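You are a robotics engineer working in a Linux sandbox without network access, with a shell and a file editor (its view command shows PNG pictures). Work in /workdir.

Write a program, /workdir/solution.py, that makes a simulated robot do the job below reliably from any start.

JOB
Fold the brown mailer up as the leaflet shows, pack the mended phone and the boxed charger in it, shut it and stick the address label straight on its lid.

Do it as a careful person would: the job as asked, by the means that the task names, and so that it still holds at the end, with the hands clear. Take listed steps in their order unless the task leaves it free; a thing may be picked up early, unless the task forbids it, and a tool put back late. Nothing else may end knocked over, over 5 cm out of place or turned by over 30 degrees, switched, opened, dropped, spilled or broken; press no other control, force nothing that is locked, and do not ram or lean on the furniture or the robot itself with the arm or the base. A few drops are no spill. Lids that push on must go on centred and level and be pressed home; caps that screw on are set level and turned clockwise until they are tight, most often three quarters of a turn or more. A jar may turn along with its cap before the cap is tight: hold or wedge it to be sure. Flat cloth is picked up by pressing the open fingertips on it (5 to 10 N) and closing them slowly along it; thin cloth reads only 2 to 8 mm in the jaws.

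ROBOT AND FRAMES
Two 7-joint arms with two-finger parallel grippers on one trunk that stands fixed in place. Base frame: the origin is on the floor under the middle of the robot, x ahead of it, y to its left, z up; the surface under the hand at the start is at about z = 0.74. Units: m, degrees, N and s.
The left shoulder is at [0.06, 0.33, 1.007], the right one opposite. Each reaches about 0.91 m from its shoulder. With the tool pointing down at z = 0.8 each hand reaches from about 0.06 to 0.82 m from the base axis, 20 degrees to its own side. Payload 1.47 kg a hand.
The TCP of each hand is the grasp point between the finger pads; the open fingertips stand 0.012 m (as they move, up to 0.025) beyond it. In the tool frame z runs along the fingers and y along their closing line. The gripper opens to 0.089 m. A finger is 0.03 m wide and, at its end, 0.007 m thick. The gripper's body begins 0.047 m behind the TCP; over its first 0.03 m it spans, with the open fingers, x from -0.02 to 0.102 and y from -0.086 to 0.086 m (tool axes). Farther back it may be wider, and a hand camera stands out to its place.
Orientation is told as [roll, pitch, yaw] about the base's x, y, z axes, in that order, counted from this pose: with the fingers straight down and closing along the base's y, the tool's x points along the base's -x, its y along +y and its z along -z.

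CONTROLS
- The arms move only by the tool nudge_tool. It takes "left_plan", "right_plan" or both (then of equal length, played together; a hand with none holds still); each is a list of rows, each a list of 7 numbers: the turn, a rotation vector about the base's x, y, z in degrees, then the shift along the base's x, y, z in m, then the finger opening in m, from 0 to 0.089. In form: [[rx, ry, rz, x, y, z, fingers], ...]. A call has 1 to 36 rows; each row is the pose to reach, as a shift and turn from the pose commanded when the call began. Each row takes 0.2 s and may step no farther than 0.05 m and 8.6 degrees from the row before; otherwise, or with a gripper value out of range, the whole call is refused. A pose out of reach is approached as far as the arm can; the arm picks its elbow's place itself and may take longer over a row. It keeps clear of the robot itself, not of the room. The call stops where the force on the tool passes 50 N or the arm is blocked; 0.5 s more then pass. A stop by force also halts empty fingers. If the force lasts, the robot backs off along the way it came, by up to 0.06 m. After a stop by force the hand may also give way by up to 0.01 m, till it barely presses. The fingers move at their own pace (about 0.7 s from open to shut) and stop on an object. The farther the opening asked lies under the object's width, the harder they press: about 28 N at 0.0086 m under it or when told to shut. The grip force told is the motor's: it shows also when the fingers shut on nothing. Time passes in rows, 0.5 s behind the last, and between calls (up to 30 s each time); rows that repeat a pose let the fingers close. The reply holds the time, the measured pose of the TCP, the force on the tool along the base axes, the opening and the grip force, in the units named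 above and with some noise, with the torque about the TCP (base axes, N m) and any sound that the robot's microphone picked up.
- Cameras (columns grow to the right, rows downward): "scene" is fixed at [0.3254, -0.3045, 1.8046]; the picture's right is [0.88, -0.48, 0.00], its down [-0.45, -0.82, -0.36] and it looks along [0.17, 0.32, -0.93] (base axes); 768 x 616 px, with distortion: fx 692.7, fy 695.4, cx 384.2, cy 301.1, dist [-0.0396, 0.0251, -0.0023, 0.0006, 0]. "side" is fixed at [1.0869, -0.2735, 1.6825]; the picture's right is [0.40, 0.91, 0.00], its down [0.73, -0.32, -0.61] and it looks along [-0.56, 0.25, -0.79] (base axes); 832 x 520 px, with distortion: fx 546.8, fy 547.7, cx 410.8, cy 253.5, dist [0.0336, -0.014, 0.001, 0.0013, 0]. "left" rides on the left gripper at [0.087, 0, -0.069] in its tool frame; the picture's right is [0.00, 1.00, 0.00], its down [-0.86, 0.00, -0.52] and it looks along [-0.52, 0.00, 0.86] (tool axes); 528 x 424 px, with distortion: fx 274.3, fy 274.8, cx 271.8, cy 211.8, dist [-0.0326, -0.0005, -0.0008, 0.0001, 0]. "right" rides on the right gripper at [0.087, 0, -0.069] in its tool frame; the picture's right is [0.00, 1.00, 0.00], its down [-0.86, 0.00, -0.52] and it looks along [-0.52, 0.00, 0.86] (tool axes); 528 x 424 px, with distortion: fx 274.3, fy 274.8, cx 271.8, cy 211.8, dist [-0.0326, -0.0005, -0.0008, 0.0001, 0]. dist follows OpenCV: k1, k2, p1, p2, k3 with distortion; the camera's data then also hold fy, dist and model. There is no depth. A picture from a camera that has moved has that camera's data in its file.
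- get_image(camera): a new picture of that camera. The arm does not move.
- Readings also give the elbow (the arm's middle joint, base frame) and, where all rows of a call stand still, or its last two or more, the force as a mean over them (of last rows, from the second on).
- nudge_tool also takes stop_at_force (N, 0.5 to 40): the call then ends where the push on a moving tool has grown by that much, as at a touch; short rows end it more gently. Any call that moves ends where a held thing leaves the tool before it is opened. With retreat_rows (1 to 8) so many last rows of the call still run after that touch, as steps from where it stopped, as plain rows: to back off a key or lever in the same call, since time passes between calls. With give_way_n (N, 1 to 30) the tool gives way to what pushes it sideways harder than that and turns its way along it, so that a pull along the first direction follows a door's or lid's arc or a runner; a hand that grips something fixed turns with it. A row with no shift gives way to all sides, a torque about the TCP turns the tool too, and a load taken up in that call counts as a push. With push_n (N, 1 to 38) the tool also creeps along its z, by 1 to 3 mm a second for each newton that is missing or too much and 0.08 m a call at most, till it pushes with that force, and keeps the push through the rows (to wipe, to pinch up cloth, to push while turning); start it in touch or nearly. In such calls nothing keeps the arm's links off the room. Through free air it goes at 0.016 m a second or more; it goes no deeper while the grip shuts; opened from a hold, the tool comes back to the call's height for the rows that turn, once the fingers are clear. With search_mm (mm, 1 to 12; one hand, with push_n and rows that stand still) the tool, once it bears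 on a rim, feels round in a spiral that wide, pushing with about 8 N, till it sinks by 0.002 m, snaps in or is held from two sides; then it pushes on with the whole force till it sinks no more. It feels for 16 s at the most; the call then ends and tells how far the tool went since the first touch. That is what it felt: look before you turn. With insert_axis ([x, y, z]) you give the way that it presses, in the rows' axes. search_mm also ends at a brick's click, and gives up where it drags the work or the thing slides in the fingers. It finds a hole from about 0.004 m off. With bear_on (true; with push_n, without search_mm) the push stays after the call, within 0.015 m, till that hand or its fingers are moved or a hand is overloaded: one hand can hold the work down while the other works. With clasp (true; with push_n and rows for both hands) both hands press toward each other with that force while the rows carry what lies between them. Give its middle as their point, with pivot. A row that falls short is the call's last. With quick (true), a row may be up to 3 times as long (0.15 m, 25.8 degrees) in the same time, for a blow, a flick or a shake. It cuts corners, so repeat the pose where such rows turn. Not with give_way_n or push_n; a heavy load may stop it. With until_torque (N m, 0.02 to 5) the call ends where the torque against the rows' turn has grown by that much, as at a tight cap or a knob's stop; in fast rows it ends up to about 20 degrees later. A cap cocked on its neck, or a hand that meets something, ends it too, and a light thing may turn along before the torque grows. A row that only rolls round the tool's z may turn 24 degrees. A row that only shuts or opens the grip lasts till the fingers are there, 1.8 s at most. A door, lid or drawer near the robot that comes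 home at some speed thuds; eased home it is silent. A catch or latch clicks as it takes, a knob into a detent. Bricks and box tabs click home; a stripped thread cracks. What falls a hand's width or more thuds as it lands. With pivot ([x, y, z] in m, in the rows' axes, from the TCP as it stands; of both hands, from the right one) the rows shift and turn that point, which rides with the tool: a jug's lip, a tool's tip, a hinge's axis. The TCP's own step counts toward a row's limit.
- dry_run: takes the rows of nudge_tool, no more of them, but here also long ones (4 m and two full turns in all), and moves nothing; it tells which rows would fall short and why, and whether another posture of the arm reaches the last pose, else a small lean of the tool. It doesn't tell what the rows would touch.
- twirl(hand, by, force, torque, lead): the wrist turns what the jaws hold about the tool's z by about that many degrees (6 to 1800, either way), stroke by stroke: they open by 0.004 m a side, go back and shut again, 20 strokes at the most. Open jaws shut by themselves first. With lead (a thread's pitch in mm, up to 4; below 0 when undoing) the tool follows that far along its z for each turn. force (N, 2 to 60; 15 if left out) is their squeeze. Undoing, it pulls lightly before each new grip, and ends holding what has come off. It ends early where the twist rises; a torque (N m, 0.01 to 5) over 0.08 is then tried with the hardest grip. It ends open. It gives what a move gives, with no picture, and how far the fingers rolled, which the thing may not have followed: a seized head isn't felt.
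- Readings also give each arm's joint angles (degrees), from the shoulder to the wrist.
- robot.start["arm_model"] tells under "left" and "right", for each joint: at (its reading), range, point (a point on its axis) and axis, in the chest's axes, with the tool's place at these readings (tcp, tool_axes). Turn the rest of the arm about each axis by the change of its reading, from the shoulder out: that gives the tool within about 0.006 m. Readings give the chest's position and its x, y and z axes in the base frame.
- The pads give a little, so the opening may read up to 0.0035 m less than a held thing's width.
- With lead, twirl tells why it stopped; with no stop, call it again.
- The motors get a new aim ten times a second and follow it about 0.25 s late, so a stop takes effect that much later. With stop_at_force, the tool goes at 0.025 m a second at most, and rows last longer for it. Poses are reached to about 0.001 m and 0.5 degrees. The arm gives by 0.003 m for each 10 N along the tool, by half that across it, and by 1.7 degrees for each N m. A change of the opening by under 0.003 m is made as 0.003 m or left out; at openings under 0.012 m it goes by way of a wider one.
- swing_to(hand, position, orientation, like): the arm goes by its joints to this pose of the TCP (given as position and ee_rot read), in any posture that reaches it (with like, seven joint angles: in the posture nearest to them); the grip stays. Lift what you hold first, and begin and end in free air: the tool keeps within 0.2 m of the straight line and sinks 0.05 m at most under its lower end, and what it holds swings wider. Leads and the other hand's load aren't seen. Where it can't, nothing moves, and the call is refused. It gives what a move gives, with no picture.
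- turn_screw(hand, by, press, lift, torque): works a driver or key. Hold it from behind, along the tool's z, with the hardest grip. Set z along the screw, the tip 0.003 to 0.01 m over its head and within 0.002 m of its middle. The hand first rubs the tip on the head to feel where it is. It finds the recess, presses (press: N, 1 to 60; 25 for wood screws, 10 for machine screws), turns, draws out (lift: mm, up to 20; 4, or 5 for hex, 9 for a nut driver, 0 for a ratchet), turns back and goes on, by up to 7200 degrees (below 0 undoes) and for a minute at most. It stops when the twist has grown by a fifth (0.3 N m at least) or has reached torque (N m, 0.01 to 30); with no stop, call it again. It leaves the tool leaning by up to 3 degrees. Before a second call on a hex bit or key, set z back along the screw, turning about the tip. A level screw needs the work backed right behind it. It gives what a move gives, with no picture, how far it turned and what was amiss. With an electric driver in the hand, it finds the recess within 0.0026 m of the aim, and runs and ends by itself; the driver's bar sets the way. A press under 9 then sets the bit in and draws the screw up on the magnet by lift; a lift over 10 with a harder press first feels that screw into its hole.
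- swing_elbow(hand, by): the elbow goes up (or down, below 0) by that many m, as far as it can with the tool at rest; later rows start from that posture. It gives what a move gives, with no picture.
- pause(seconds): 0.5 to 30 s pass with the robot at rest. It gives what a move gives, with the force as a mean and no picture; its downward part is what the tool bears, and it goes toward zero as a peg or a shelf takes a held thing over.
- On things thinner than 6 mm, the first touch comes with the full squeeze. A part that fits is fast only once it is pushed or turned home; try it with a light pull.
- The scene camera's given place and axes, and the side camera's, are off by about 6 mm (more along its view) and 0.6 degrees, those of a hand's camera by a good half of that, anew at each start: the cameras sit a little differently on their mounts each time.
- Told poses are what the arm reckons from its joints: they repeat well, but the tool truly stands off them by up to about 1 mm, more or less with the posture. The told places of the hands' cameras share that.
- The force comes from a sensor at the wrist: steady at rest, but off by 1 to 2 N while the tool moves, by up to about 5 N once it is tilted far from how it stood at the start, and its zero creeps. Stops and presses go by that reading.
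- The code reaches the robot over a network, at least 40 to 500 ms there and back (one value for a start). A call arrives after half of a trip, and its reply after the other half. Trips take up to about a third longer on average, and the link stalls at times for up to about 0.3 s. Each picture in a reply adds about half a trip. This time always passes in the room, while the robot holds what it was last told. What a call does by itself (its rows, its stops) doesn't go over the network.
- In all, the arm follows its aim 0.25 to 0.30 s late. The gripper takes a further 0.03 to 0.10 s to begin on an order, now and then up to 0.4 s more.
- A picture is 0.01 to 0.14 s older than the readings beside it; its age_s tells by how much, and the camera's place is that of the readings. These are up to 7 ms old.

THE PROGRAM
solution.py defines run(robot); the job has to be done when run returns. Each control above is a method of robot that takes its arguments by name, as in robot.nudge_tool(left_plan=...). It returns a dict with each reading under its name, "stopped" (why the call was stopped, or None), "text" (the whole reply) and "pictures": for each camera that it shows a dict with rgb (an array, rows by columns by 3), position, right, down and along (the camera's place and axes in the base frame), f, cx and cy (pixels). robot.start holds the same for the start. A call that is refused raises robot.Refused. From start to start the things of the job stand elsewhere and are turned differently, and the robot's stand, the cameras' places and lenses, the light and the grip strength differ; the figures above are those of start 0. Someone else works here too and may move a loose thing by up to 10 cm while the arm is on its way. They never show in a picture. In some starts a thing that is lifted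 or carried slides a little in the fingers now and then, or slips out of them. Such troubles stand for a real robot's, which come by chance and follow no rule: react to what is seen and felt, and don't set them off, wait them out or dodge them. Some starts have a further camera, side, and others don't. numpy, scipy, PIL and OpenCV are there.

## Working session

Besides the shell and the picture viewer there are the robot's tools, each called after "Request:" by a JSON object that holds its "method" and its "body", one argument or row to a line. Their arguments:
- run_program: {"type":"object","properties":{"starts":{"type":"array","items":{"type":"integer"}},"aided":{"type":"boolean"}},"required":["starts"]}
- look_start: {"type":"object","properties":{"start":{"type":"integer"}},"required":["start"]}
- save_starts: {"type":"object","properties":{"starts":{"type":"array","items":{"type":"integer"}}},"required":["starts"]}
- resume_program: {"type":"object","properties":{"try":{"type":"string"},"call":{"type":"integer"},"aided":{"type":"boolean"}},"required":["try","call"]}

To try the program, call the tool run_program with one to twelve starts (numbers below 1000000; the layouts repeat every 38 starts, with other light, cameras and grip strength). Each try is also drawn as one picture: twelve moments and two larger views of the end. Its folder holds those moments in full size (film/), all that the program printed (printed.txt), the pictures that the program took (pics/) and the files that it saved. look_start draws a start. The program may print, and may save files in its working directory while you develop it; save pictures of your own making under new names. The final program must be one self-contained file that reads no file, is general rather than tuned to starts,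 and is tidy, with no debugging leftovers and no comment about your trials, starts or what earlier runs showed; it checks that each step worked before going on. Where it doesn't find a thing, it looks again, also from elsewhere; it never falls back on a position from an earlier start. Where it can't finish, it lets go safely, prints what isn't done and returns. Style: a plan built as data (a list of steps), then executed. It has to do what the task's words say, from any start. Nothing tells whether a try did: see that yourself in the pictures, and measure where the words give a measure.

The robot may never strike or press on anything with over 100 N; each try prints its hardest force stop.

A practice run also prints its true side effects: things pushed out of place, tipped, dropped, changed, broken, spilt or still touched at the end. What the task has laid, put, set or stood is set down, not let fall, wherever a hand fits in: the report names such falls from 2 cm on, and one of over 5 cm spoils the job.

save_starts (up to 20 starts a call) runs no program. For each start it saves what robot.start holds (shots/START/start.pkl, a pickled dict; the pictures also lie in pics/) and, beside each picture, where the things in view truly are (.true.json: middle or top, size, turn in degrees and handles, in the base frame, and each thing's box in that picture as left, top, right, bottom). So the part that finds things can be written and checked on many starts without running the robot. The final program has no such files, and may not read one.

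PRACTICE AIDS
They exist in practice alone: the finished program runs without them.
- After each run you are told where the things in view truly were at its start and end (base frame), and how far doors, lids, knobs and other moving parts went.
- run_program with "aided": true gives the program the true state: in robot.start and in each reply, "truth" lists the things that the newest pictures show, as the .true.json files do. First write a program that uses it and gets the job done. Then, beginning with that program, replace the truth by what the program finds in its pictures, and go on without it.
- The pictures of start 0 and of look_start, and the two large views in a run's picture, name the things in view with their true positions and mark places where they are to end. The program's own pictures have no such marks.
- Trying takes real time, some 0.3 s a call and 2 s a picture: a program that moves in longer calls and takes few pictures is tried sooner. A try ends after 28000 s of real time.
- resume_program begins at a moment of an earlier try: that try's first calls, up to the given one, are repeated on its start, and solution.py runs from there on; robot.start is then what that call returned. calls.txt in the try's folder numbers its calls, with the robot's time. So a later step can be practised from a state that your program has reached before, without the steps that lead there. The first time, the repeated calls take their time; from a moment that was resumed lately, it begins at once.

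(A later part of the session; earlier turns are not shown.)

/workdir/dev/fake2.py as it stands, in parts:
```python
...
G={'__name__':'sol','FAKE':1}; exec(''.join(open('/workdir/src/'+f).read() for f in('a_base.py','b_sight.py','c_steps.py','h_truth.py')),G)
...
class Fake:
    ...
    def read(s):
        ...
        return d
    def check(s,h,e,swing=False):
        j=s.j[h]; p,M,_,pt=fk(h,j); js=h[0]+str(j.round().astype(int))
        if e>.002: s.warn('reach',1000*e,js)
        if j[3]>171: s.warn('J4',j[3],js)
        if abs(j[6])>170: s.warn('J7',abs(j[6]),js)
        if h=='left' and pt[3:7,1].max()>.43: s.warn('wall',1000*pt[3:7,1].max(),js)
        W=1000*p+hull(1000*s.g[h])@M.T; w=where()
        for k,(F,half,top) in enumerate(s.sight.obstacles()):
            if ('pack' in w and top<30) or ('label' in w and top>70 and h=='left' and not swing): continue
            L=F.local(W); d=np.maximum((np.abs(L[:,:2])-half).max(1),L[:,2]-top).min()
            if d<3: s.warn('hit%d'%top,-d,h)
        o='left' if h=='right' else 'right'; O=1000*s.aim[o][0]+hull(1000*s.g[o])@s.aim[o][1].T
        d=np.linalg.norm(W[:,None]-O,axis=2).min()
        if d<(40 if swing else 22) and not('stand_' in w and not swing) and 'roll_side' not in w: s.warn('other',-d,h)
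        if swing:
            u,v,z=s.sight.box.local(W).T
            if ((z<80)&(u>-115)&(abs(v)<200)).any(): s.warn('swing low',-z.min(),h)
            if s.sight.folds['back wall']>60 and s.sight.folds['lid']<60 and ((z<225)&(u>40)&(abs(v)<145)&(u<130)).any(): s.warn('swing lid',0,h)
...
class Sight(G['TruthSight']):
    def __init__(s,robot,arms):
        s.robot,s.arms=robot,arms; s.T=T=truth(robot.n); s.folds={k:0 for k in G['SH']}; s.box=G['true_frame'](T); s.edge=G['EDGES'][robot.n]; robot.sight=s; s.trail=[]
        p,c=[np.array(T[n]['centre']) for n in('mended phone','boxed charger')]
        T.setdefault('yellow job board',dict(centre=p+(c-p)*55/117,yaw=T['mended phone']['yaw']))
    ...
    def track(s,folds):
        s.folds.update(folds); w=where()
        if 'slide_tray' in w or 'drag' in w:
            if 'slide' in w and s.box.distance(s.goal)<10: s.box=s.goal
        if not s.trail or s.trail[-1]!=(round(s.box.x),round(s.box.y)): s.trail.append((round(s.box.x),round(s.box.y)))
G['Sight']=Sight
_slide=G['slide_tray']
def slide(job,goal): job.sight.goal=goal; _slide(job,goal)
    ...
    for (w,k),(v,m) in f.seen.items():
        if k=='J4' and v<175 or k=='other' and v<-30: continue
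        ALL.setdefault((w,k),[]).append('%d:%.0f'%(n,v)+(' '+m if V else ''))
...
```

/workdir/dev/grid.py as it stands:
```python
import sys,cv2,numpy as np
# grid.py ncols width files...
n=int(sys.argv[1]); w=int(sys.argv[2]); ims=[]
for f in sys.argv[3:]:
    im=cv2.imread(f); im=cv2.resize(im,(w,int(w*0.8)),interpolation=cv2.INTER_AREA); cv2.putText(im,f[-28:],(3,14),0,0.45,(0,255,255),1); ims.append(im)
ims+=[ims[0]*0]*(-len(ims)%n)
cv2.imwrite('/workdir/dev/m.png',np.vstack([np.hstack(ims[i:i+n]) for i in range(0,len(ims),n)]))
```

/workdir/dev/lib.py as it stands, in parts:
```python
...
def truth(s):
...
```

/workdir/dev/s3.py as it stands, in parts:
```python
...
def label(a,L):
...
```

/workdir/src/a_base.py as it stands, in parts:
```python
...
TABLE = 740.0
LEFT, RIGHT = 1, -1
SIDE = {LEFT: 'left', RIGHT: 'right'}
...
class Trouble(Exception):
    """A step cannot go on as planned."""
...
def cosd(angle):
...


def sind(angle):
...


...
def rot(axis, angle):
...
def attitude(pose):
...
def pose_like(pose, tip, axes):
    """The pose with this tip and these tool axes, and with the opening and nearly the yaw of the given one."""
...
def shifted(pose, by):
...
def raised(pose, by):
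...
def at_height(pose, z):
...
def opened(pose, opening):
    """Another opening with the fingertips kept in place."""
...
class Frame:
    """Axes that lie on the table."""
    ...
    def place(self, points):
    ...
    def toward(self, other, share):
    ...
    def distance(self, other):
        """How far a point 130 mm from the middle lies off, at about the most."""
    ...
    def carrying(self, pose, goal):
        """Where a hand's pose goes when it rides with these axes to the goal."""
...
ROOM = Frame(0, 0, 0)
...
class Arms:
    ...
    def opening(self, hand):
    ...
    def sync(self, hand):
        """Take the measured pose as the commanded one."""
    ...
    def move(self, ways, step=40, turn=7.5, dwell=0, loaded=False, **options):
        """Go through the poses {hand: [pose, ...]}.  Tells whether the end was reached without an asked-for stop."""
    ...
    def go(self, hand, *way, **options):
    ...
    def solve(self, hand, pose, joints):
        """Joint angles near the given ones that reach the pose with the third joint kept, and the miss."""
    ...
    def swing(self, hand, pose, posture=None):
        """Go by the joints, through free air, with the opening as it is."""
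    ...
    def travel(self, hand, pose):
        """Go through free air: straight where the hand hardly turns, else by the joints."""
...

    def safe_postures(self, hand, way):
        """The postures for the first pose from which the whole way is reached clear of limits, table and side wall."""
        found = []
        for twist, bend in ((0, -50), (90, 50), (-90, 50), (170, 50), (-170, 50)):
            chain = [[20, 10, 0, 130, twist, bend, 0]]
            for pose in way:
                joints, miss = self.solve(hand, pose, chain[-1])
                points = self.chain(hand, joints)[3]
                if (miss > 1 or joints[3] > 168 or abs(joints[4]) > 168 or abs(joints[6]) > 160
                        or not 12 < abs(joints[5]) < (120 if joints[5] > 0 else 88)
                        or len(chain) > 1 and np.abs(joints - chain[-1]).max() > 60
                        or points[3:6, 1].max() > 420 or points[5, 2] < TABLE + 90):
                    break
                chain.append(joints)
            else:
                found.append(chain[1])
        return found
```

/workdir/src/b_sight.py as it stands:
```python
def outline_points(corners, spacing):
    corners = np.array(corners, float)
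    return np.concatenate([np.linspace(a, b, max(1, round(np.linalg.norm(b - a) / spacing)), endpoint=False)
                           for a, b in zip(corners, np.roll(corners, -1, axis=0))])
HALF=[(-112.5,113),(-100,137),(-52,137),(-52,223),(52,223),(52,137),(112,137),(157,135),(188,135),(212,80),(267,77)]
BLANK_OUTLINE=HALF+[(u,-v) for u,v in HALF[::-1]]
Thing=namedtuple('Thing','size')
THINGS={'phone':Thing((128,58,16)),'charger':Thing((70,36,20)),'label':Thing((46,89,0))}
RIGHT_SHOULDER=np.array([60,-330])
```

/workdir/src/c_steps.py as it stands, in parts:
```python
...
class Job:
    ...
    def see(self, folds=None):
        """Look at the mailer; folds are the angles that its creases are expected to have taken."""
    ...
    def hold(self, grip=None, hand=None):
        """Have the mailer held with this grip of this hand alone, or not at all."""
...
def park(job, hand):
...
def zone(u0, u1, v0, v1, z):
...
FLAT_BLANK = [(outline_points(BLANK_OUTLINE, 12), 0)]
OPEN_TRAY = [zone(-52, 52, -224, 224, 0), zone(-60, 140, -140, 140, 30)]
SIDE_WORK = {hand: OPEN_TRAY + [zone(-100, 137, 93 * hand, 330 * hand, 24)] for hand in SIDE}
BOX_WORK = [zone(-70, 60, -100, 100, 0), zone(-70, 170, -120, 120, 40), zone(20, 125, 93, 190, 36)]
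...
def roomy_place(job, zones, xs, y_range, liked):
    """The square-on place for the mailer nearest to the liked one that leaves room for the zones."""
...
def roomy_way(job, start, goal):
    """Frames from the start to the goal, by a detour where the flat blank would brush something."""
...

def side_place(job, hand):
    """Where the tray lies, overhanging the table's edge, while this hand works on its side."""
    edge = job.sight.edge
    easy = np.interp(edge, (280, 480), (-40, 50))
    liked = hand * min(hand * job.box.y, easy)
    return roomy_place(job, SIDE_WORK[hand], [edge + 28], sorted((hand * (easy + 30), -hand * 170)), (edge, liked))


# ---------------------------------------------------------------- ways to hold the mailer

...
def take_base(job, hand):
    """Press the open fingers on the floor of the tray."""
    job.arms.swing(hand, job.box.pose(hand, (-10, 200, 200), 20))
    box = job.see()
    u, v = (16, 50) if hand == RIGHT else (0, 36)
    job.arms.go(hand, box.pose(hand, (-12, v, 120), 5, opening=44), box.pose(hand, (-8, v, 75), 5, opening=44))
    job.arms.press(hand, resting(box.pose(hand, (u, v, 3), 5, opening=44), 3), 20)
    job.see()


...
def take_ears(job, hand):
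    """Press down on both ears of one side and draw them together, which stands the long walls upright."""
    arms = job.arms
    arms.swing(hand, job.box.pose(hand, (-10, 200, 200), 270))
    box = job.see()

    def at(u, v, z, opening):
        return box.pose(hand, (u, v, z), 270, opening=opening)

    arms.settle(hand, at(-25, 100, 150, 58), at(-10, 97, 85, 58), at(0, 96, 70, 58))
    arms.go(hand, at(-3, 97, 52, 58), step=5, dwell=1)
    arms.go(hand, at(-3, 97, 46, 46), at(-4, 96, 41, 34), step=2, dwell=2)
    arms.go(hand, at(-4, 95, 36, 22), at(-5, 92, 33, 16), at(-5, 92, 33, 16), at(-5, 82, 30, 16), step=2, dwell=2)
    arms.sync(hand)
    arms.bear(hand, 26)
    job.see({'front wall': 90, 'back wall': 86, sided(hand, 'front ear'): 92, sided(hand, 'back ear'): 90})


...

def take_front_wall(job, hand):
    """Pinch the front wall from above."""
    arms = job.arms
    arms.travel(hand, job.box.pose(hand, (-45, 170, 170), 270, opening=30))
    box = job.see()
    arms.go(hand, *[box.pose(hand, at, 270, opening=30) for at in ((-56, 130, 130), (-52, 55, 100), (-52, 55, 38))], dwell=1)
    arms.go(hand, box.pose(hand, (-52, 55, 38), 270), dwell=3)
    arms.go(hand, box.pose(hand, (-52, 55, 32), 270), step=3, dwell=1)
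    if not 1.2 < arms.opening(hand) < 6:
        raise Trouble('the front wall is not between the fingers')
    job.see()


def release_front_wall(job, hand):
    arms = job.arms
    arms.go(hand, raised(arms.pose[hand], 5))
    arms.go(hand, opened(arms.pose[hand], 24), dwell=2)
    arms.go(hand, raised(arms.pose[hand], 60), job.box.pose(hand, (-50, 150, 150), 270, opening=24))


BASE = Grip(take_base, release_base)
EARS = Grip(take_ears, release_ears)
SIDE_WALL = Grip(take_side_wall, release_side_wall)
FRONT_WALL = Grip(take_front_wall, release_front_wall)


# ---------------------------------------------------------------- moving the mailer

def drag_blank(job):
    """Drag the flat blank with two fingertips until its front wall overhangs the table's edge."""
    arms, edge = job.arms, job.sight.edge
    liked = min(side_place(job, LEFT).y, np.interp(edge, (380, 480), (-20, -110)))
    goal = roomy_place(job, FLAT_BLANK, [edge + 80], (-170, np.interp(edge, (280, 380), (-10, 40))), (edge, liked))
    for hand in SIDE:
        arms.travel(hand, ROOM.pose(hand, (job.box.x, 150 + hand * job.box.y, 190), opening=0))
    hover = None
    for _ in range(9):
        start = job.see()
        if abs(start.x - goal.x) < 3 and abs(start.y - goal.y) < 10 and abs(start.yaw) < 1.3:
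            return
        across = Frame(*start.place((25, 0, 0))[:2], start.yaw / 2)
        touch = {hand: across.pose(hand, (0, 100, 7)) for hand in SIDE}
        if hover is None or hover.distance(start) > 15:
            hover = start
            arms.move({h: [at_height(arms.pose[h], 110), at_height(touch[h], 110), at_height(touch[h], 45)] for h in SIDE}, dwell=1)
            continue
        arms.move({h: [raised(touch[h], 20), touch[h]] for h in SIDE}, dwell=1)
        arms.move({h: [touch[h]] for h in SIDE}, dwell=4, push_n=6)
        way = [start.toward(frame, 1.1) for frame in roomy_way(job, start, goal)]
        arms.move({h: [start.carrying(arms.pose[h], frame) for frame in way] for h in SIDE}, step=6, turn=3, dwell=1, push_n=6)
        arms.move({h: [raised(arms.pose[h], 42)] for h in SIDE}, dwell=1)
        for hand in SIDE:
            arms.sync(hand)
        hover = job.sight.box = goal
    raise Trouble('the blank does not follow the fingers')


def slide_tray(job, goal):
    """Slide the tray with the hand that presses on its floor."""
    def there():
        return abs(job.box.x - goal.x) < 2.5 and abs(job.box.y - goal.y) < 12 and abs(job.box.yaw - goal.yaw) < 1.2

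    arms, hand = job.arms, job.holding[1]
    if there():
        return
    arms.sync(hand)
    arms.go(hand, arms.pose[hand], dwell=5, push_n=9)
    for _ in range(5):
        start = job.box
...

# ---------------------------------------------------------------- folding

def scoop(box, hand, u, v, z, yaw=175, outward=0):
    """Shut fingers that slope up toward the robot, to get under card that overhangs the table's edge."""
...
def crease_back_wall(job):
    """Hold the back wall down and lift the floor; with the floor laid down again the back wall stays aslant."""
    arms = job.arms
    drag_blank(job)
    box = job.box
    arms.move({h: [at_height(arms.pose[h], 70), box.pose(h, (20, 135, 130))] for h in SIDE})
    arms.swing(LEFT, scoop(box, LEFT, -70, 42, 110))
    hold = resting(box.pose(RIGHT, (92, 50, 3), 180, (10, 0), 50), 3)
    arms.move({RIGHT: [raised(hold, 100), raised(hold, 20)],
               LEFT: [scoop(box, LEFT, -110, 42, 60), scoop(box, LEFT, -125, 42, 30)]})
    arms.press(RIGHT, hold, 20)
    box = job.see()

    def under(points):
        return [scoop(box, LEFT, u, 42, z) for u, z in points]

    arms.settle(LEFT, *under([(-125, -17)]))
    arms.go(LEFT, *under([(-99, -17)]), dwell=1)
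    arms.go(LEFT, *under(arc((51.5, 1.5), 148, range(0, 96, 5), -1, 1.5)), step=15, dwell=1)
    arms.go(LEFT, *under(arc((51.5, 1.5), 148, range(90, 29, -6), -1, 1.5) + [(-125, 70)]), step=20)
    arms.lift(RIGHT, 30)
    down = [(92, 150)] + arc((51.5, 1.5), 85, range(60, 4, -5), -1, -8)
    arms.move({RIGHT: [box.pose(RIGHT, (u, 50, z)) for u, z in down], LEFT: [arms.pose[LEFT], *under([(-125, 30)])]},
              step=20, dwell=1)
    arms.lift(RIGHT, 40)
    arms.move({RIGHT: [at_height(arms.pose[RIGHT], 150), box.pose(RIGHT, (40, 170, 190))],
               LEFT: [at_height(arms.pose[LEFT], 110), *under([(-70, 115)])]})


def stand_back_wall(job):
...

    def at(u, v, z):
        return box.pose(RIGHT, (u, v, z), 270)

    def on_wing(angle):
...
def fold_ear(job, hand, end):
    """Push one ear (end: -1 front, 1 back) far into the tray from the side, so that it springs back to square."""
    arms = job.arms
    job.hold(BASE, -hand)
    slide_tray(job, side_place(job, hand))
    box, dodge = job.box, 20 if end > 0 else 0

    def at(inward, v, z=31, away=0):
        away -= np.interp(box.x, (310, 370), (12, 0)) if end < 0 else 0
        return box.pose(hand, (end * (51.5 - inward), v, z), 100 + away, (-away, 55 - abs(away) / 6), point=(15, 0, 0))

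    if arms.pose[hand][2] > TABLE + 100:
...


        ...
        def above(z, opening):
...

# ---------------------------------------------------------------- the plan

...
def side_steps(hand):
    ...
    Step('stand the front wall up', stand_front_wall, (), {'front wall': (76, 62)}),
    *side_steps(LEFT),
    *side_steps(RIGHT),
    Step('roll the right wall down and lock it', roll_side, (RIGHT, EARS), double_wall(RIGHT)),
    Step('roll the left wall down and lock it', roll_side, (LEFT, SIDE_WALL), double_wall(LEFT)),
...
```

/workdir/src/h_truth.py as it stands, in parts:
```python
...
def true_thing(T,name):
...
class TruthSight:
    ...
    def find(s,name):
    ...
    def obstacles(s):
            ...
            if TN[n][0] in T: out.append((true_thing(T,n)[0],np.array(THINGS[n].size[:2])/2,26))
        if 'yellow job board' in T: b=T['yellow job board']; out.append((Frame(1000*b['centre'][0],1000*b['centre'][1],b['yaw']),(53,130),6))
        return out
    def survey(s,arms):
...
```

View /workdir/dev/m.png

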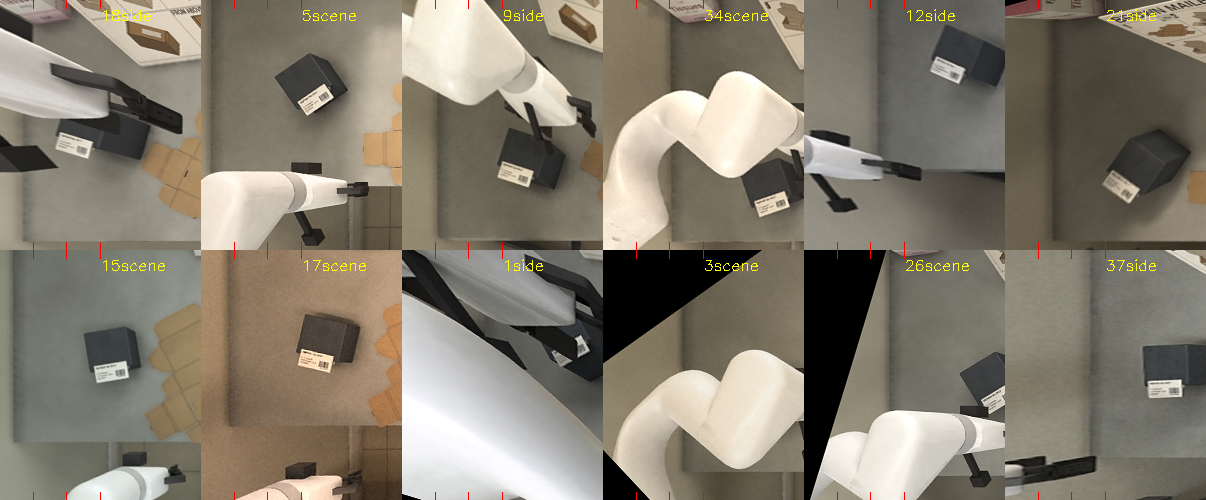

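```bash
cd /workdir
cat > /tmp/lab2.py <<'E'
import sys; sys.path.insert(0,'/workdir/dev'); sys.argv=['x']
exec(open('/workdir/dev/fake2.py').read().split('ALL={}')[0])
globals().update({k:G[k] for k in('rot','attitude','pose_like','LEFT','RIGHT','true_thing','TABLE','wrap')})
def pinching(frame,yaw,swivel,u,z,opening=0,pitch=40):
    pose=frame.pose(LEFT,(0,0,0),yaw,(pitch-90,0),opening); axes=attitude(pose)
    up=axes[:,1]*np.sign(axes[2,1]); axes=rot(up,swivel)@axes
    ahead=axes[:,0]*np.sign(round(axes[:,0]@frame.axes[:,0],6))
    return pose_like(pose,frame.place((u,0,z))-15*ahead+opening/2*up,axes)
def margins(arms,hand,way):
    found=[]
    for twist,bend in ((0,-50),(90,50),(-90,50),(170,50),(-170,50)):
        chain=[[20,10,0,130,twist,bend,0]]; m=99
        for pose in way:
            j,miss=arms.solve(hand,pose,chain[-1]); pts=arms.chain(hand,j)[3]
            if miss>1 or (len(chain)>1 and np.abs(j-chain[-1]).max()>60): m=-99
            m=min(m,170-j[3],j[3]-35,170-abs(j[4]),165-abs(j[6]),abs(j[5])-10,(122 if j[5]>0 else 90)-abs(j[5]))
            chain.append(j)
            if m<0: break
        if m>0: found.append((round(m),chain[1].round()))
    return found
f=Fake(5); arms=G['Arms'](f)
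for n in range(38):
    L=true_thing(truth(n),'label')[0]; out=[]
    for hand in(LEFT,RIGHT):
      for yaw in(270,90):
        ok=[]
        for s in(-30,-20,-10,0,10,20,30,40,50,60):
            r=margins(arms,hand,[pinching(L,yaw,s,*a) for a in((-45,125),(-50,62),(-14,62))])
            if r and max(x[0] for x in r)>=4: ok.append(s)
        out.append('%s%d:%s'%('LR'[hand<0],yaw,','.join(map(str,ok))))
    print(n,'%.0f %.0f %.0f'%(L.x,L.y,L.yaw),' | '.join(out))
for x,y in((450,-25),(500,-25),(550,-25),(500,-120),(500,50)):
    B=Frame(x,y,0); out=[]
    for hand in(LEFT,RIGHT):
      for yaw in(270,90):
        ok=[s for s in(-30,-20,-10,0,10,20,30,40,50,60) if max([0]+[q[0] for q in margins(arms,hand,[pinching(B,yaw,s,*a) for a in((-10,130),(-11,69),(-60,95))])])>=4]
        out.append('%s%d:%s'%('LR'[hand<0],yaw,','.join(map(str,ok))))
    print('box',x,y,' | '.join(out))
E
time python3 /tmp/lab2.py | sed 's/-30,-20,-10,0,10,20,30,40,50,60/ALL/g'
```

```text
0 502 331 -6 L270:-30,-20,-10,20,30,40,50,60 | L90:-30,-20,-10,20,30,40,50,60 | R270:10,20,30,40,50,60 | R90:20,30,40,50,60
1 616 173 29 L270:-30,-20,-10,0,10,20,30 | L90:-30,-20,-10,0,10,20,30,40,50 | R270:-30,-20,-10,0,10,20,30,40,50 | R90:-20,-10,0,10,20,30,40,50,60
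2 596 280 4 L270:ALL | L90:ALL | R270:-10,0,10,20,30,40,50,60 | R90:20,30,40,50,60
3 504 202 30 L270:ALL | L90:ALL | R270:ALL | R90:-20,-10,0,10,20,30,40,50,60
4 684 404 29 L270:-30,-20,-10,0,10,20,30,40 | L90:ALL | R270: | R90:
5 672 381 35 L270:-30,-20,-10,0,10,20,30 | L90:ALL | R270: | R90:
6 579 260 20 L270:-30,-20,-10,0,10,20,30,40,50 | L90:ALL | R270:-30,-20,-10,0,20,30,40,50 | R90:10,20,30,40,50,60
7 504 223 5 L270:-30,0,10,20,30,40,50,60 | L90:-30,0,10,20,30,40,50,60 | R270:ALL | R90:0,10,20,30,40,50,60
8 684 229 30 L270:-30,-20,-10,0,10,20 | L90:-30,-20,-10,0,10,20,30,40,50 | R270:-30,-20,-10 | R90:30,40,50,60
9 431 402 -18 L270:-30,-20,-10 | L90:-30,-20,-10 | R270:30,40,50,60 | R90:30,40,50,60
10 506 347 30 L270:-10,0,10,20,30,40,50,60 | L90:-10,0,10,20,30,40,50,60 | R270:-20,-10,0,20,30,40,50 | R90:40,50,60
11 581 311 34 L270:-30,-20,-10,0,10,20,30,40,50 | L90:ALL | R270:-30,-20,-10 | R90:30,40,50,60
12 740 292 -23 L270:ALL | L90:ALL | R270: | R90:
13 601 309 16 L270:-30,-20,-10,0,10,20,30,40,50 | L90:ALL | R270:-10,0,10,30,40,50 | R90:50,60
14 580 275 2 L270:ALL | L90:ALL | R270:-10,0,10,20,30,40,50,60 | R90:20,30,40,50,60
15 631 422 9 L270:ALL | L90:ALL | R270: | R90:
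16 439 382 7 L270:40,50,60 | L90:40,50,60 | R270:0,10,20,30,40,50,60 | R90:20,30,40,50,60
17 670 390 -13 L270:ALL | L90:ALL | R270: | R90:
18 531 442 -17 L270:-30,-20,-10,0,10,20,40,50,60 | L90:-30,-20,-10,0,10,20,40,50,60 | R270: | R90:
19 567 328 -12 L270:ALL | L90:ALL | R270:20,30,40,50,60 | R90:30,40,50,60
20 426 228 37 L270:-20,-10,0,10,20,30,40,50,60 | L90:-20,-10,0,10,20,30,40,50,60 | R270:ALL | R90:ALL
21 484 349 -36 L270:-30,-20,-10,0,10,20 | L90:-30,-20,-10,0,10,20 | R270:40,50,60 | R90:40,50,60
22 500 268 7 L270:-30,0,10,20,30,40,50,60 | L90:-30,0,10,20,30,40,50,60 | R270:-20,-10,0,10,20,30,40,50,60 | R90:10,20,30,40,50,60
23 548 277 6 L270:-30,-20,0,10,20,30,40,50,60 | L90:-30,-20,0,10,20,30,40,50,60 | R270:-20,-10,0,10,20,30,40,50,60 | R90:20,30,40,50,60
24 535 402 13 L270:-30,-20,10,20,30,40,50,60 | L90:-30,-20,10,20,30,40,50,60 | R270:20,40 | R90:60
25 488 351 25 L270:-10,0,10,20,30,40,50,60 | L90:-10,0,10,20,30,40,50,60 | R270:-20,-10,0,10,30,40,50 | R90:30,40,50,60
26 554 170 31 L270:-30,-20,-10,0,10,20,30,40,50 | L90:ALL | R270:ALL | R90:ALL
27 633 249 -31 L270:ALL | L90:ALL | R270:30,40,50,60 | R90:30,40,50,60
28 515 382 6 L270:-30,-20,20,30,40,50,60 | L90:-30,-20,20,30,40,50,60 | R270:10,20,40,50,60 | R90:40,50,60
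29 510 375 -4 L270:-30,-20,-10,20,30,40,50,60 | L90:-30,-20,-10,20,30,40,50,60 | R270:20,30,40,50,60 | R90:30,40,50,60
30 438 235 -8 L270:30,40,50,60 | L90:30,40,50,60 | R270:-20,-10,0,10,20,30,40,50,60 | R90:-10,0,10,20,30,40,50,60
31 582 309 25 L270:-30,-20,-10,0,10,20,30,40,50 | L90:ALL | R270:-20,-10,0,30,40 | R90:40,50,60
32 532 259 -32 L270:-30,-20,-10,0,10,30,40,50,60 | L90:-30,-20,-10,0,10,30,40,50,60 | R270:20,30,40,50,60 | R90:20,30,40,50,60
33 561 376 -31 L270:ALL | L90:ALL | R270:50,60 | R90:50,60
34 380 245 19 L270:10,20,30,40,50,60 | L90:10,20,30,40,50,60 | R270:ALL | R90:-10,0,10,20,30,40,50,60
35 577 299 -15 L270:ALL | L90:ALL | R270:20,30,40,50,60 | R90:20,30,40,50,60
36 631 357 8 L270:ALL | L90:ALL | R270: | R90:60
37 590 198 2 L270:-30,-20,-10,0,10,20,30,40,50 | L90:ALL | R270:-20,-10,0,10,20,30,40,50,60 | R90:10,20,30,40,50,60
box 450 -25 L270:-30,-20,-10,0,10,20,30,40 | L90:ALL | R270:-30,-20,-10,0,10,20,50,60 | R90:-30,-20,-10,0,10,20,50,60
box 500 -25 L270:-30,-20,-10,0,10,20,30 | L90:ALL | R270:ALL | R90:ALL
box 550 -25 L270:-30,-20,-10,0,10,20,30 | L90:ALL | R270:ALL | R90:ALL
box 500 -120 L270:-30,-20,-10,0,10 | L90:-30,-20,-10,0,10,20,30,40 | R270:-30,-20,-10,0,10,30,40,50,60 | R90:-30,-20,-10,0,10,30,40,50,60
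box 500 50 L270:-30,-20,-10,0,10,20,30,40 | L90:ALL | R270:ALL | R90:ALL
real	0m43.545s
user	0m43.644s
sys	0m0.048s
```

```bash
cd /workdir; cat > /tmp/ed.py <<'E'
import re
p='/workdir/src/c_steps.py'; s=open(p).read()
def between(a,b,new):
    global s
    i=s.index(a); j=s.index(b,i); s=s[:i]+new+s[j:]
def rep(a,b,n=1):
    global s
    assert s.count(a)>=1,a
    s=s.replace(a,b)
between('def side_place(','# ---------------------------------------------------------------- ways to hold','''def side_place(job, hand):
    """Where the tray lies, overhanging the table's edge, while this hand works on its side."""
    edge = job.sight.edge
    easy = np.interp(edge, (280, 480), (-40, 50))
    liked = np.clip(job.box.y, -easy, easy) if easy > 0 else hand * easy
    return roomy_place(job, SIDE_WORK[hand], [edge + 26], sorted((hand * (easy + 30), -hand * 170)), (edge, liked))


''')
between('def take_front_wall(','BASE = Grip','''def take_front_wall(job, hand):
    """Pinch the front wall from above."""
    arms = job.arms
    arms.travel(hand, job.box.pose(hand, (-45, 170, 170), 270, opening=34))
    box, wall = job.see(), job.sight.folds['front wall']
    lean = min(0, wall + 7 - 90)

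    def at(height, opening):
        return box.pose(hand, (-52 - 48 * cosd(wall) + (height - 48) * sind(lean), 55, height), 270, (lean, 0), opening)

    arms.go(hand, shifted(at(130, 34), box.axes @ (0, hand * 75, 0)), at(100, 34), at(37, 34), dwell=1)
    arms.go(hand, at(37, 0), dwell=3)
    if box.x > job.sight.edge + 60:
        arms.go(hand, at(33, 0), step=3, dwell=1)
    if not 1.2 < arms.opening(hand) < 6:
        raise Trouble('the front wall is not between the fingers')
    job.see()


def release_front_wall(job, hand):
    arms = job.arms
    pose = at_height(arms.pose[hand], 37)
    arms.go(hand, pose)
    arms.go(hand, opened(pose, 26), dwell=2)
    arms.go(hand, opened(shifted(pose, -60 * attitude(pose)[:, 2]), 26), job.box.pose(hand, (-50, 150, 150), 270, opening=26))


''')
between('def drag_blank(','# ---------------------------------------------------------------- folding','''def drag_blank(job):
    """Drag the blank with two fingertips until its front wall overhangs the table's edge."""
    arms, edge = job.arms, job.sight.edge
    liked = min(side_place(job, LEFT).y, np.interp(edge, (380, 480), (-20, -110)))
    goal = roomy_place(job, FLAT_BLANK, [edge + 78], (-170, np.interp(edge, (280, 380), (-10, 40))), (edge, liked))
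    job.hold()
    for hand in SIDE:
        arms.travel(hand, ROOM.pose(hand, (job.box.x - 10, 160 + hand * job.box.y, 190), 270))
    hover = None
    for _ in range(9):
        start = job.see()
        if abs(start.x - goal.x) < 4 and abs(start.y - goal.y) < 14 and abs(start.yaw) < 2.5:
            return
        touch = {hand: Frame(start.x, start.y, start.yaw / 2).pose(hand, (-5, 100, 6), 270) for hand in SIDE}
        if hover is None or hover.distance(start) > 15:
            hover = start
            arms.move({h: [at_height(arms.pose[h], 110), at_height(touch[h], 110), at_height(touch[h], 45)] for h in SIDE}, dwell=1)
            continue
        arms.move({h: [raised(touch[h], 20), touch[h]] for h in SIDE}, dwell=1)
        arms.move({h: [touch[h]] for h in SIDE}, dwell=4, push_n=5)
        beyond = 1.05 + min(0.6, 2 / start.distance(goal))
        way = [start.toward(frame, beyond) for frame in roomy_way(job, start, goal)]
        arms.move({h: [start.carrying(arms.pose[h], frame) for frame in way] for h in SIDE}, step=14, turn=6, dwell=1, push_n=5)
        arms.move({h: [raised(arms.pose[h], 42)] for h in SIDE}, dwell=1)
        for hand in SIDE:
            arms.sync(hand)
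        hover = job.sight.box = goal
    raise Trouble('the blank does not follow the fingers')


def carry(job, hand, goal):
    """Slide the mailer to the goal by its front wall."""
    arms = job.arms
    job.hold(FRONT_WALL, hand)
    start, pose = job.box, at_height(arms.pose[hand], 38)
    via = Frame(start.x + np.clip(goal.x - start.x, -60, 15), goal.y, 0)
    arms.go(hand, pose, start.carrying(pose, via), start.carrying(pose, goal), step=12, turn=2, dwell=1, loaded=True)
    if goal.x > job.sight.edge + 60:
        arms.go(hand, at_height(arms.pose[hand], 33), dwell=1)
    job.sight.box = goal
    if job.see().distance(goal) > 12:
        raise Trouble('the mailer is not where it was slid to')


def ready_side(job, hand):
    """Have the tray lie right for the work on one side, held by the other hand."""
    box, goal = job.box, side_place(job, hand)
    overhang = Frame(*box.place((0, hand * 146, 0))[:2], 0).x - job.sight.edge
    if not 17 < overhang < 35 or abs(box.y - goal.y) > 20 or abs(box.yaw) > 5:
        carry(job, hand, goal)
    job.hold(BASE, -hand)


def carry_box(job):
    """Set the box back from the edge, to where there is room to finish it."""
    xs = np.arange(max(job.sight.edge + 65, 450), 561, 10)
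    carry(job, RIGHT, roomy_place(job, BOX_WORK, xs, (-130, 60), (500, -25)))


''')
rep('''    arms.move({h: [at_height(arms.pose[h], 70), box.pose(h, (20, 135, 130))] for h in SIDE})
''','''    arms.move({h: [at_height(arms.pose[h], max(70, arms.pose[h][2] - TABLE)), box.pose(h, (20, 135, 130))] for h in SIDE})
''')
rep('''    arms = job.arms
    arms.travel(LEFT, scoop(job.box, LEFT, -75, 42, 115))
    arms.go(LEFT, scoop(job.box, LEFT, -125, 42, 40))
    job.hold(BASE, RIGHT)
    if abs(job.box.x - job.sight.edge - 82) > 8:
        slide_tray(job, Frame(job.sight.edge + 80, job.box.y, 0))
    box = job.box
''','''    arms = job.arms
    if not 66 < job.box.x - job.sight.edge < 89 and job.sight.folds['front wall'] < 20:
        drag_blank(job)
    arms.travel(LEFT, scoop(job.box, LEFT, -75, 42, 115))
    arms.go(LEFT, scoop(job.box, LEFT, -125, 42, 40))
    job.hold(BASE, RIGHT)
    box = job.box
''')
rep('''    job.hold(BASE, -hand)
    slide_tray(job, side_place(job, hand))
''','''    ready_side(job, hand)
''')
rep('''    def at(u, v, z):
        return scoop(box, hand, u, v, z, 170, -14)
''','''    def at(u, v, z):
        return scoop(box, hand, u, v, z, 170, -14)
''')
rep('''    job.arms.swing(hand, job.box.pose(hand, (-10, 200, 200), 20))
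    box = job.see()
''','''    job.arms.travel(hand, job.box.pose(hand, (-10, 200, 200), 20))
    box = job.see()
''')
between('def pinching(','# ---------------------------------------------------------------- the plan','''def pinching(frame, style, u, z, opening=0):
    """The left hand at the near edge of a label in this frame, with the foremost corner of its lower pad at (u, z).

    The style is the hand's yaw and its swivel in the plane of the pads, which leaves the label's bend as it is.
    """
    yaw, swivel = style
    pose = frame.pose(LEFT, (0, 0, 0), yaw, (-50, 0), opening)
    axes = attitude(pose)
    normal = axes[:, 1] * np.sign(axes[2, 1])
    axes = rot(normal, swivel) @ axes
    corner = 15 * axes[:, 0] * np.sign(axes[:, 0] @ frame.axes[:, 0]) * abs(np.sign(swivel))
    bite = frame.place((u, 18 - 8 * np.sign(swivel), z)) + min(abs(swivel), 30) / 8 * np.cross(frame.axes[:, 1], normal)
    return pose_like(pose, bite - corner + normal * opening / 2, axes)


def label_grasp(job, label):
    """The least swivelled grasp that reaches both the label and the lid, and the arm's posture at each."""
    arms, wall = job.arms, max(420, label.y + 110)
    for swivel, yaw in itertools.product((0, 10, -10, 20, -20, 30, 40, 50), (270, 90)):
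        style = yaw, swivel
        picks = arms.safe_postures(LEFT, [pinching(label, style, *at) for at in ((-45, 125), (-50, 62), (-14, 62))], wall)
        lays = picks and arms.safe_postures(LEFT, [pinching(job.box, style, *at) for at in ((-10, 130), (-11, 69), (-60, 95))], wall)
        if lays:
            return style, *min(itertools.product(picks, lays), key=lambda pair: np.abs(pair[0] - pair[1]).max())
    raise Trouble('the label cannot be reached')


def stick_label(job):
    """Peel the label off its feeder, lay it on the middle of the lid and press it down all over."""
    arms = job.arms
    job.hold()
    arms.go(LEFT, job.box.pose(LEFT, (20, 200, 190), 180, opening=0))
    label, _ = job.sight.find('label')
    style, pick, lay = label_grasp(job, label)
    job.note(f'style {style} {pick.round()} {lay.round()}')

    def on_label(*at):
        return pinching(label, style, *at)

    def on_box(*at):
        return pinching(job.box, style, *at)

    def pressing(u, v, z, lean=0):
        return job.box.pose(RIGHT, (u, v, z), 270, (lean, 0), point=(0, 6.5 * (lean > 0), 0))

    arms.go(RIGHT, pressing(60, 190, 170, 20))
    arms.swing(LEFT, on_label(-45, 125), pick)
    job.sight.find('label')
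    arms.go(LEFT, on_label(-50, 62, 30), on_label(-14, 62, 30), step=15, dwell=1)
    arms.go(LEFT, on_label(-14, 72, 24), on_label(-14, 80, 14), step=4, dwell=1)
    arms.go(LEFT, on_label(-14, 80), dwell=4)
    arms.go(LEFT, on_label(-22, 92), on_label(-45, 125), step=5, dwell=1)
    job.sight.find('label')
    arms.swing(LEFT, on_box(-10, 130), lay)
    job.see()
    arms.go(LEFT, on_box(-4, 92), step=10, dwell=1)
    job.note('near')
    arms.go(LEFT, on_box(-4, 86), on_box(-8, 78), on_box(-11.5, 69), step=3, dwell=1)
    arms.go(RIGHT, pressing(50, 22, 110, 30), pressing(17, 22, 72, 30), dwell=1)
    arms.go(RIGHT, pressing(17, 22, 56, 30), step=3, dwell=1)
    job.note('pressed')
    arms.go(LEFT, on_box(-11.5, 69, 14), dwell=2)
    arms.go(LEFT, on_box(-30, 70, 14), step=4)
    arms.go(LEFT, on_box(-60, 95, 14), on_box(-40, 150, 14), step=15)
    job.note('withdrawn')
    arms.go(RIGHT, pressing(17, 22, 75, 30), step=10)
    arms.go(RIGHT, pressing(60, 150, 130, 20))
    park(job, LEFT)
    job.see()
    arms.go(RIGHT, pressing(15, 30, 80))
    for u, v in itertools.product((15, 0, -15), (30, 0, -30)):
        arms.go(RIGHT, *[pressing(u, v, z) for z in (72, 65, 58, 58, 72)], step=7)
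    arms.go(RIGHT, pressing(0, 0, 100), pressing(0, 170, 170), dwell=1)


''')
open(p,'w').write(s)
p='/workdir/src/a_base.py'; s=open(p).read()
rep('def safe_postures(self, hand, way):','def safe_postures(self, hand, way, wall):')
rep('points[3:6, 1].max() > 420','points[3:6, 1].max() > wall')
rep('clear of limits, table and side wall','clear of limits, table and the wall at this y')
open(p,'w').write(s)
p='/workdir/src/h_truth.py'; s=open(p).read()
rep("""        if 'yellow job board' in T: b=T['yellow job board']; out.append((Frame(1000*b['centre'][0],1000*b['centre'][1],b['yaw']),(53,130),6))
""","""        F=s.first
        if 'mended phone' in F and 'boxed charger' in F:
            p,c=[1000*np.array(F[n]['centre']) for n in('mended phone','boxed charger')]; b=p+(c-p)*55/117; out.append((Frame(b[0],b[1],F['mended phone']['yaw']),(53,130),6))
""")
open(p,'w').write(s)
p='/workdir/dev/fake2.py'; s=open(p).read()
between("_slide=G[","_rw=G[","")
rep("s.T=T=truth(robot.n);","s.first=s.T=T=truth(robot.n);")
between("        if 'slide_tray' in w or","        if not s.trail","")
rep("if h=='left' and pt[3:7,1].max()>.43","if h=='left' and pt[3:7,1].max()>max(.43,s.sight.T['address label']['centre'][1]+.12)")
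open(p,'w').write(s)
E
python3 /tmp/ed.py; time python3 dev/fake2.py $(seq 0 37) | cut -c1-260
```

```text
carry:561/release_base:444 J7 30:170
carry:561/take_front_wall:496 J7 30:170
carry:561/take_front_wall:503 J4 3:177 20:181 30:181
carry:561/take_front_wall:504 J4 3:177 20:181 30:181
crease_back_wall:597/drag_blank:549 drag brush 11:9 15:2 18:16
crease_back_wall:600 other 4:-4
fold_ear:686 hit26 17:-2
fold_ear:686 hit76 34:25
fold_ear:687 hit26 17:-3
fold_ear:687 hit76 34:25
fold_ear:689 hit76 34:-0
ready_side:577/carry:564 J4 3:177 20:181 30:181
ready_side:577/carry:564 J7 20:174 30:172
ready_side:577/carry:564 other 0:-9 2:-11 3:-7 6:-10 7:-9 9:-9 10:-19 18:-9 19:-6 20:-7 21:-10 22:-9 23:-9 25:-9 27:-7 28:-9 29:-9 30:-7 32:-8
ready_side:578/release_front_wall:515 J7 20:174 30:172
ready_side:578/release_front_wall:515 other 0:-18 2:-17 3:-13 6:-9 7:-12 9:-12 10:-19 18:-12 19:-6 20:-12 21:-16 22:-12 23:-18 25:-12 27:-15 28:-12 29:-12 30:-16 32:-17
ready_side:578/release_front_wall:516 J7 20:174 30:172
ready_side:578/release_front_wall:516 other 0:-19 2:-18 3:-12 6:-10 7:-13 9:-13 10:-19 18:-13 19:-6 20:-11 21:-16 22:-13 23:-19 25:-13 27:-15 28:-13 29:-13 30:-16 32:-17
ready_side:578/release_front_wall:517 J7 20:173 30:171
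ready_side:578/release_front_wall:517 other 0:-12 2:-9 3:-7 6:-5 7:-10 9:-10 10:-15 18:-10 19:-6 20:-5 21:-13 22:-10 23:-8 25:-10 27:-5 28:-10 29:-10 30:-5 31:-21 32:-8
ready_side:578/take_base:433 other 3:-10 19:-25 20:-6 27:-14 30:-4 32:-12
roll_side:739 hit76 34:14
roll_side:740 hit76 34:27
stand_back_wall:642 reach 17:5
stand_front_wall:671/park:365 other 4:-15
stick_label:975 swing low 16:-75
stick_label:982 swing low 16:15
stick_label:987 other 0:-17 1:-18 2:-18 3:-18 4:-18 5:-18 6:-18 7:-18 8:-18 9:-17 10:-18 11:-18 12:-18 13:-18 14:-18 15:-18 16:-21 17:-18 18:-18 19:-18 20:-18 21:-18 22:-18 23:-18 25:-18 26:-18 27:-18 29:-18 30:-21 31:-18 32:-18 33:-18 35:-18 36:-18 37:-18
stick_label:987 reach 12:15 17:13
stick_label:988 other 0:-17 1:-17 2:-17 3:-17 4:-17 5:-17 6:-17 7:-17 8:-17 9:-17 10:-17 11:-17 12:-17 13:-17 14:-17 15:-17 16:-12 17:-17 18:-17 19:-17 20:-17 21:-17 22:-17 23:-17 24:-21 25:-17 26:-17 27:-17 28:-21 29:-17 30:-20 31:-17 32:-17 33:-17 34:-21 35:
stick_label:990 other 16:-10 24:-22 28:-22 30:-20 34:-22
stick_label:991 other 16:-12 30:-22
stick_label:996/park:365 other 32:-22 34:-23
real	1m43.241s
user	1m42.878s
sys	0m0.276s
```

```bash
cd /workdir; cat > /tmp/edlib.py <<'E'
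import re
s='';p=''
def load(path):
    global s,p
    p=path if path.startswith('/') else '/workdir/src/'+path; s=open(p).read()
def save(): open(p,'w').write(s)
def between(a,b,new):
    global s
    i=s.index(a); j=s.index(b,i); s=s[:i]+new+s[j:]
def rep(a,b):
    global s
    assert s.count(a)>=1,a
    s=s.replace(a,b)
E
cp /tmp/edlib.py dev/edlib.py; cat > /tmp/ed.py <<'E'
exec(open('/workdir/dev/edlib.py').read())
load('c_steps.py')
between('OPEN_TRAY =','BOX_WORK','''SIDE_WORK = {RIGHT: [zone(-52, 52, -224, 224, 0), zone(-60, 140, -140, 140, 30), zone(-100, 137, -330, -93, 24)],
             LEFT: [zone(-52, 52, -125, 224, 0), zone(-60, 140, -140, 140, 30), zone(-100, 137, 93, 330, 24)]}
''')
rep('sorted((hand * (easy + 30), -hand * 170))','sorted((hand * (easy + 35), -hand * 210))')
rep("liked = min(side_place(job, LEFT).y, np.interp","liked = min(side_place(job, RIGHT).y, np.interp")
between('def carry(job','def ready_side','''def carry(job, hand, goal):
    """Slide the mailer to the goal by its front wall; the other hand keeps its distance."""
    arms = job.arms
    job.hold(FRONT_WALL, hand)
    start, pose = job.box, at_height(arms.pose[hand], 38)
    way = start, Frame(start.x + np.clip(goal.x - start.x, -60, 15), goal.y, 0), goal
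    arms.move({hand: [start.carrying(pose, frame) for frame in way],
               -hand: [shifted(arms.pose[-hand], frame.origin - start.origin) for frame in way]},
              step=12, turn=2, dwell=1, loaded=True)
    if goal.x > job.sight.edge + 60:
        arms.go(hand, at_height(arms.pose[hand], 33), dwell=1)
    job.sight.box = goal
    if job.see().distance(goal) > 12:
        raise Trouble('the mailer is not where it was slid to')


''')
rep("        carry(job, hand, goal)\n    job.hold(BASE","        carry(job, LEFT, goal)\n    job.hold(BASE")
rep('''    *side_steps(LEFT),
    *side_steps(RIGHT),''','''    *side_steps(RIGHT),
    *side_steps(LEFT),''')
rep("pressing(50, 22, 110, 30)","pressing(30, 22, 105, 30)")
rep("((-45, 125), (-50, 62), (-14, 62))","((-45, 150), (-50, 62), (-14, 62))")
rep("((-10, 130), (-11, 69), (-60, 95))","((-10, 150), (-11, 69), (-60, 95))")
rep("on_label(-45, 125)","on_label(-45, 150)")
rep("on_box(-10, 130), lay","on_box(-10, 150), lay")
rep("arms.go(LEFT, on_label(-22, 92), on_label(-45, 150), step=5, dwell=1)","arms.go(LEFT, on_label(-22, 92), on_label(-40, 118), step=5)\n    arms.go(LEFT, on_label(-45, 150), step=15, dwell=1)")
rep("    arms.swing(hand, job.box.pose(hand, (-10, 200, 200), 270))","    arms.travel(hand, job.box.pose(hand, (-10, 200, 200), 270))")
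save()
load('/workdir/dev/fake2.py')
rep("k=='other' and v<-30","k=='other' and v<(-15 if 'label' in w else -25)")
save()
E
python3 /tmp/ed.py; cat > dev/fk <<'E'
#!/bin/sh
cd /workdir; python3 dev/fake2.py $(seq 0 2 37) > /tmp/fa & python3 dev/fake2.py $(seq 1 2 37) > /tmp/fb; wait
cat /tmp/fa /tmp/fb | python3 -c "
import sys,re,collections
D=collections.OrderedDict()
for l in sys.stdin:
    m=re.match(r'(\S+ [A-Za-z][A-Za-z0-9 ]*?) (\d+:.*)',l)
    if m: D.setdefault(m[1],[]).append(m[2].strip())
    else: print(l.strip()[:250])
for k in sorted(D): print(k,' '.join(D[k])[:200])"
E
chmod +x dev/fk; time dev/fk
```

```text
carry:561/take_front_wall:496 wall 20:431 30:430
carry:561/take_front_wall:503 J4 20:178 30:177
carry:561/take_front_wall:503 wall 20:440 22:447 30:443 7:447
carry:561/take_front_wall:504 J4 20:178 30:177
carry_box:586/carry:564 J4 20:178 30:177
carry_box:586/carry:564 wall 20:456 30:439
crease_back_wall:599/drag_blank:549 drag brush 18:16 11:9 15:2
crease_back_wall:602 other 4:-4
fold_ear:688 hit26 17:-2
fold_ear:689 hit26 17:-3
fold_wing:776 swing lid 0:0 2:0 4:0 6:0 8:0 10:0 12:0 14:0 16:0 18:0 20:0 22:0 24:0 26:0 28:0 30:0 32:0 34:0 36:0 1:0 3:0 5:0 7:0 9:0 11:0 13:0 15:0 17:0 19:0 21:0 23:0 25:0 27:0 29:0 31:0 33:0 35:0 37:0
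ready_side:579/carry:564 J4 0:181 2:178 6:179 20:181 30:181 32:181 34:181 3:181 19:178 21:176 23:178 27:179
ready_side:579/carry:564 J7 20:175 30:175 34:170 3:173
ready_side:579/carry:564 reach 20:14 30:11 32:16 34:28 3:39
ready_side:580/release_front_wall:515 J7 20:175 30:175 32:170 34:170 3:173
ready_side:580/release_front_wall:516 J7 20:175 30:175 34:170 3:173
ready_side:580/release_front_wall:517 J7 20:175 30:175 3:171
ready_side:580/release_front_wall:517 wall 22:437 30:440 7:437
ready_side:580/take_base:433 J4 0:181 2:178 6:179 20:181 30:181 32:181 34:181 3:181 19:178 21:176 23:178 27:179
ready_side:580/take_base:433 J7 20:172 3:171
ready_side:580/take_base:433 wall 22:437 30:440 7:437
ready_side:580/take_base:436 J7 20:171
roll_side:717/release_base:444 J7 20:173 30:170 3:172
roll_side:740 J7 20:173 30:170 3:172
roll_side:741 hit26 34:-2
roll_side:764 hit6 34:11
roll_side:768 hit6 34:11
stand_back_wall:644 reach 17:5
stand_front_wall:673/park:365 other 4:-15
stick_label:985 swing low 16:-25
stick_label:991 other 16:-12
stick_label:993 other 16:-10
stick_label:994 other 16:-12
real	0m56.705s
user	1m51.184s
sys	0m0.480s
```

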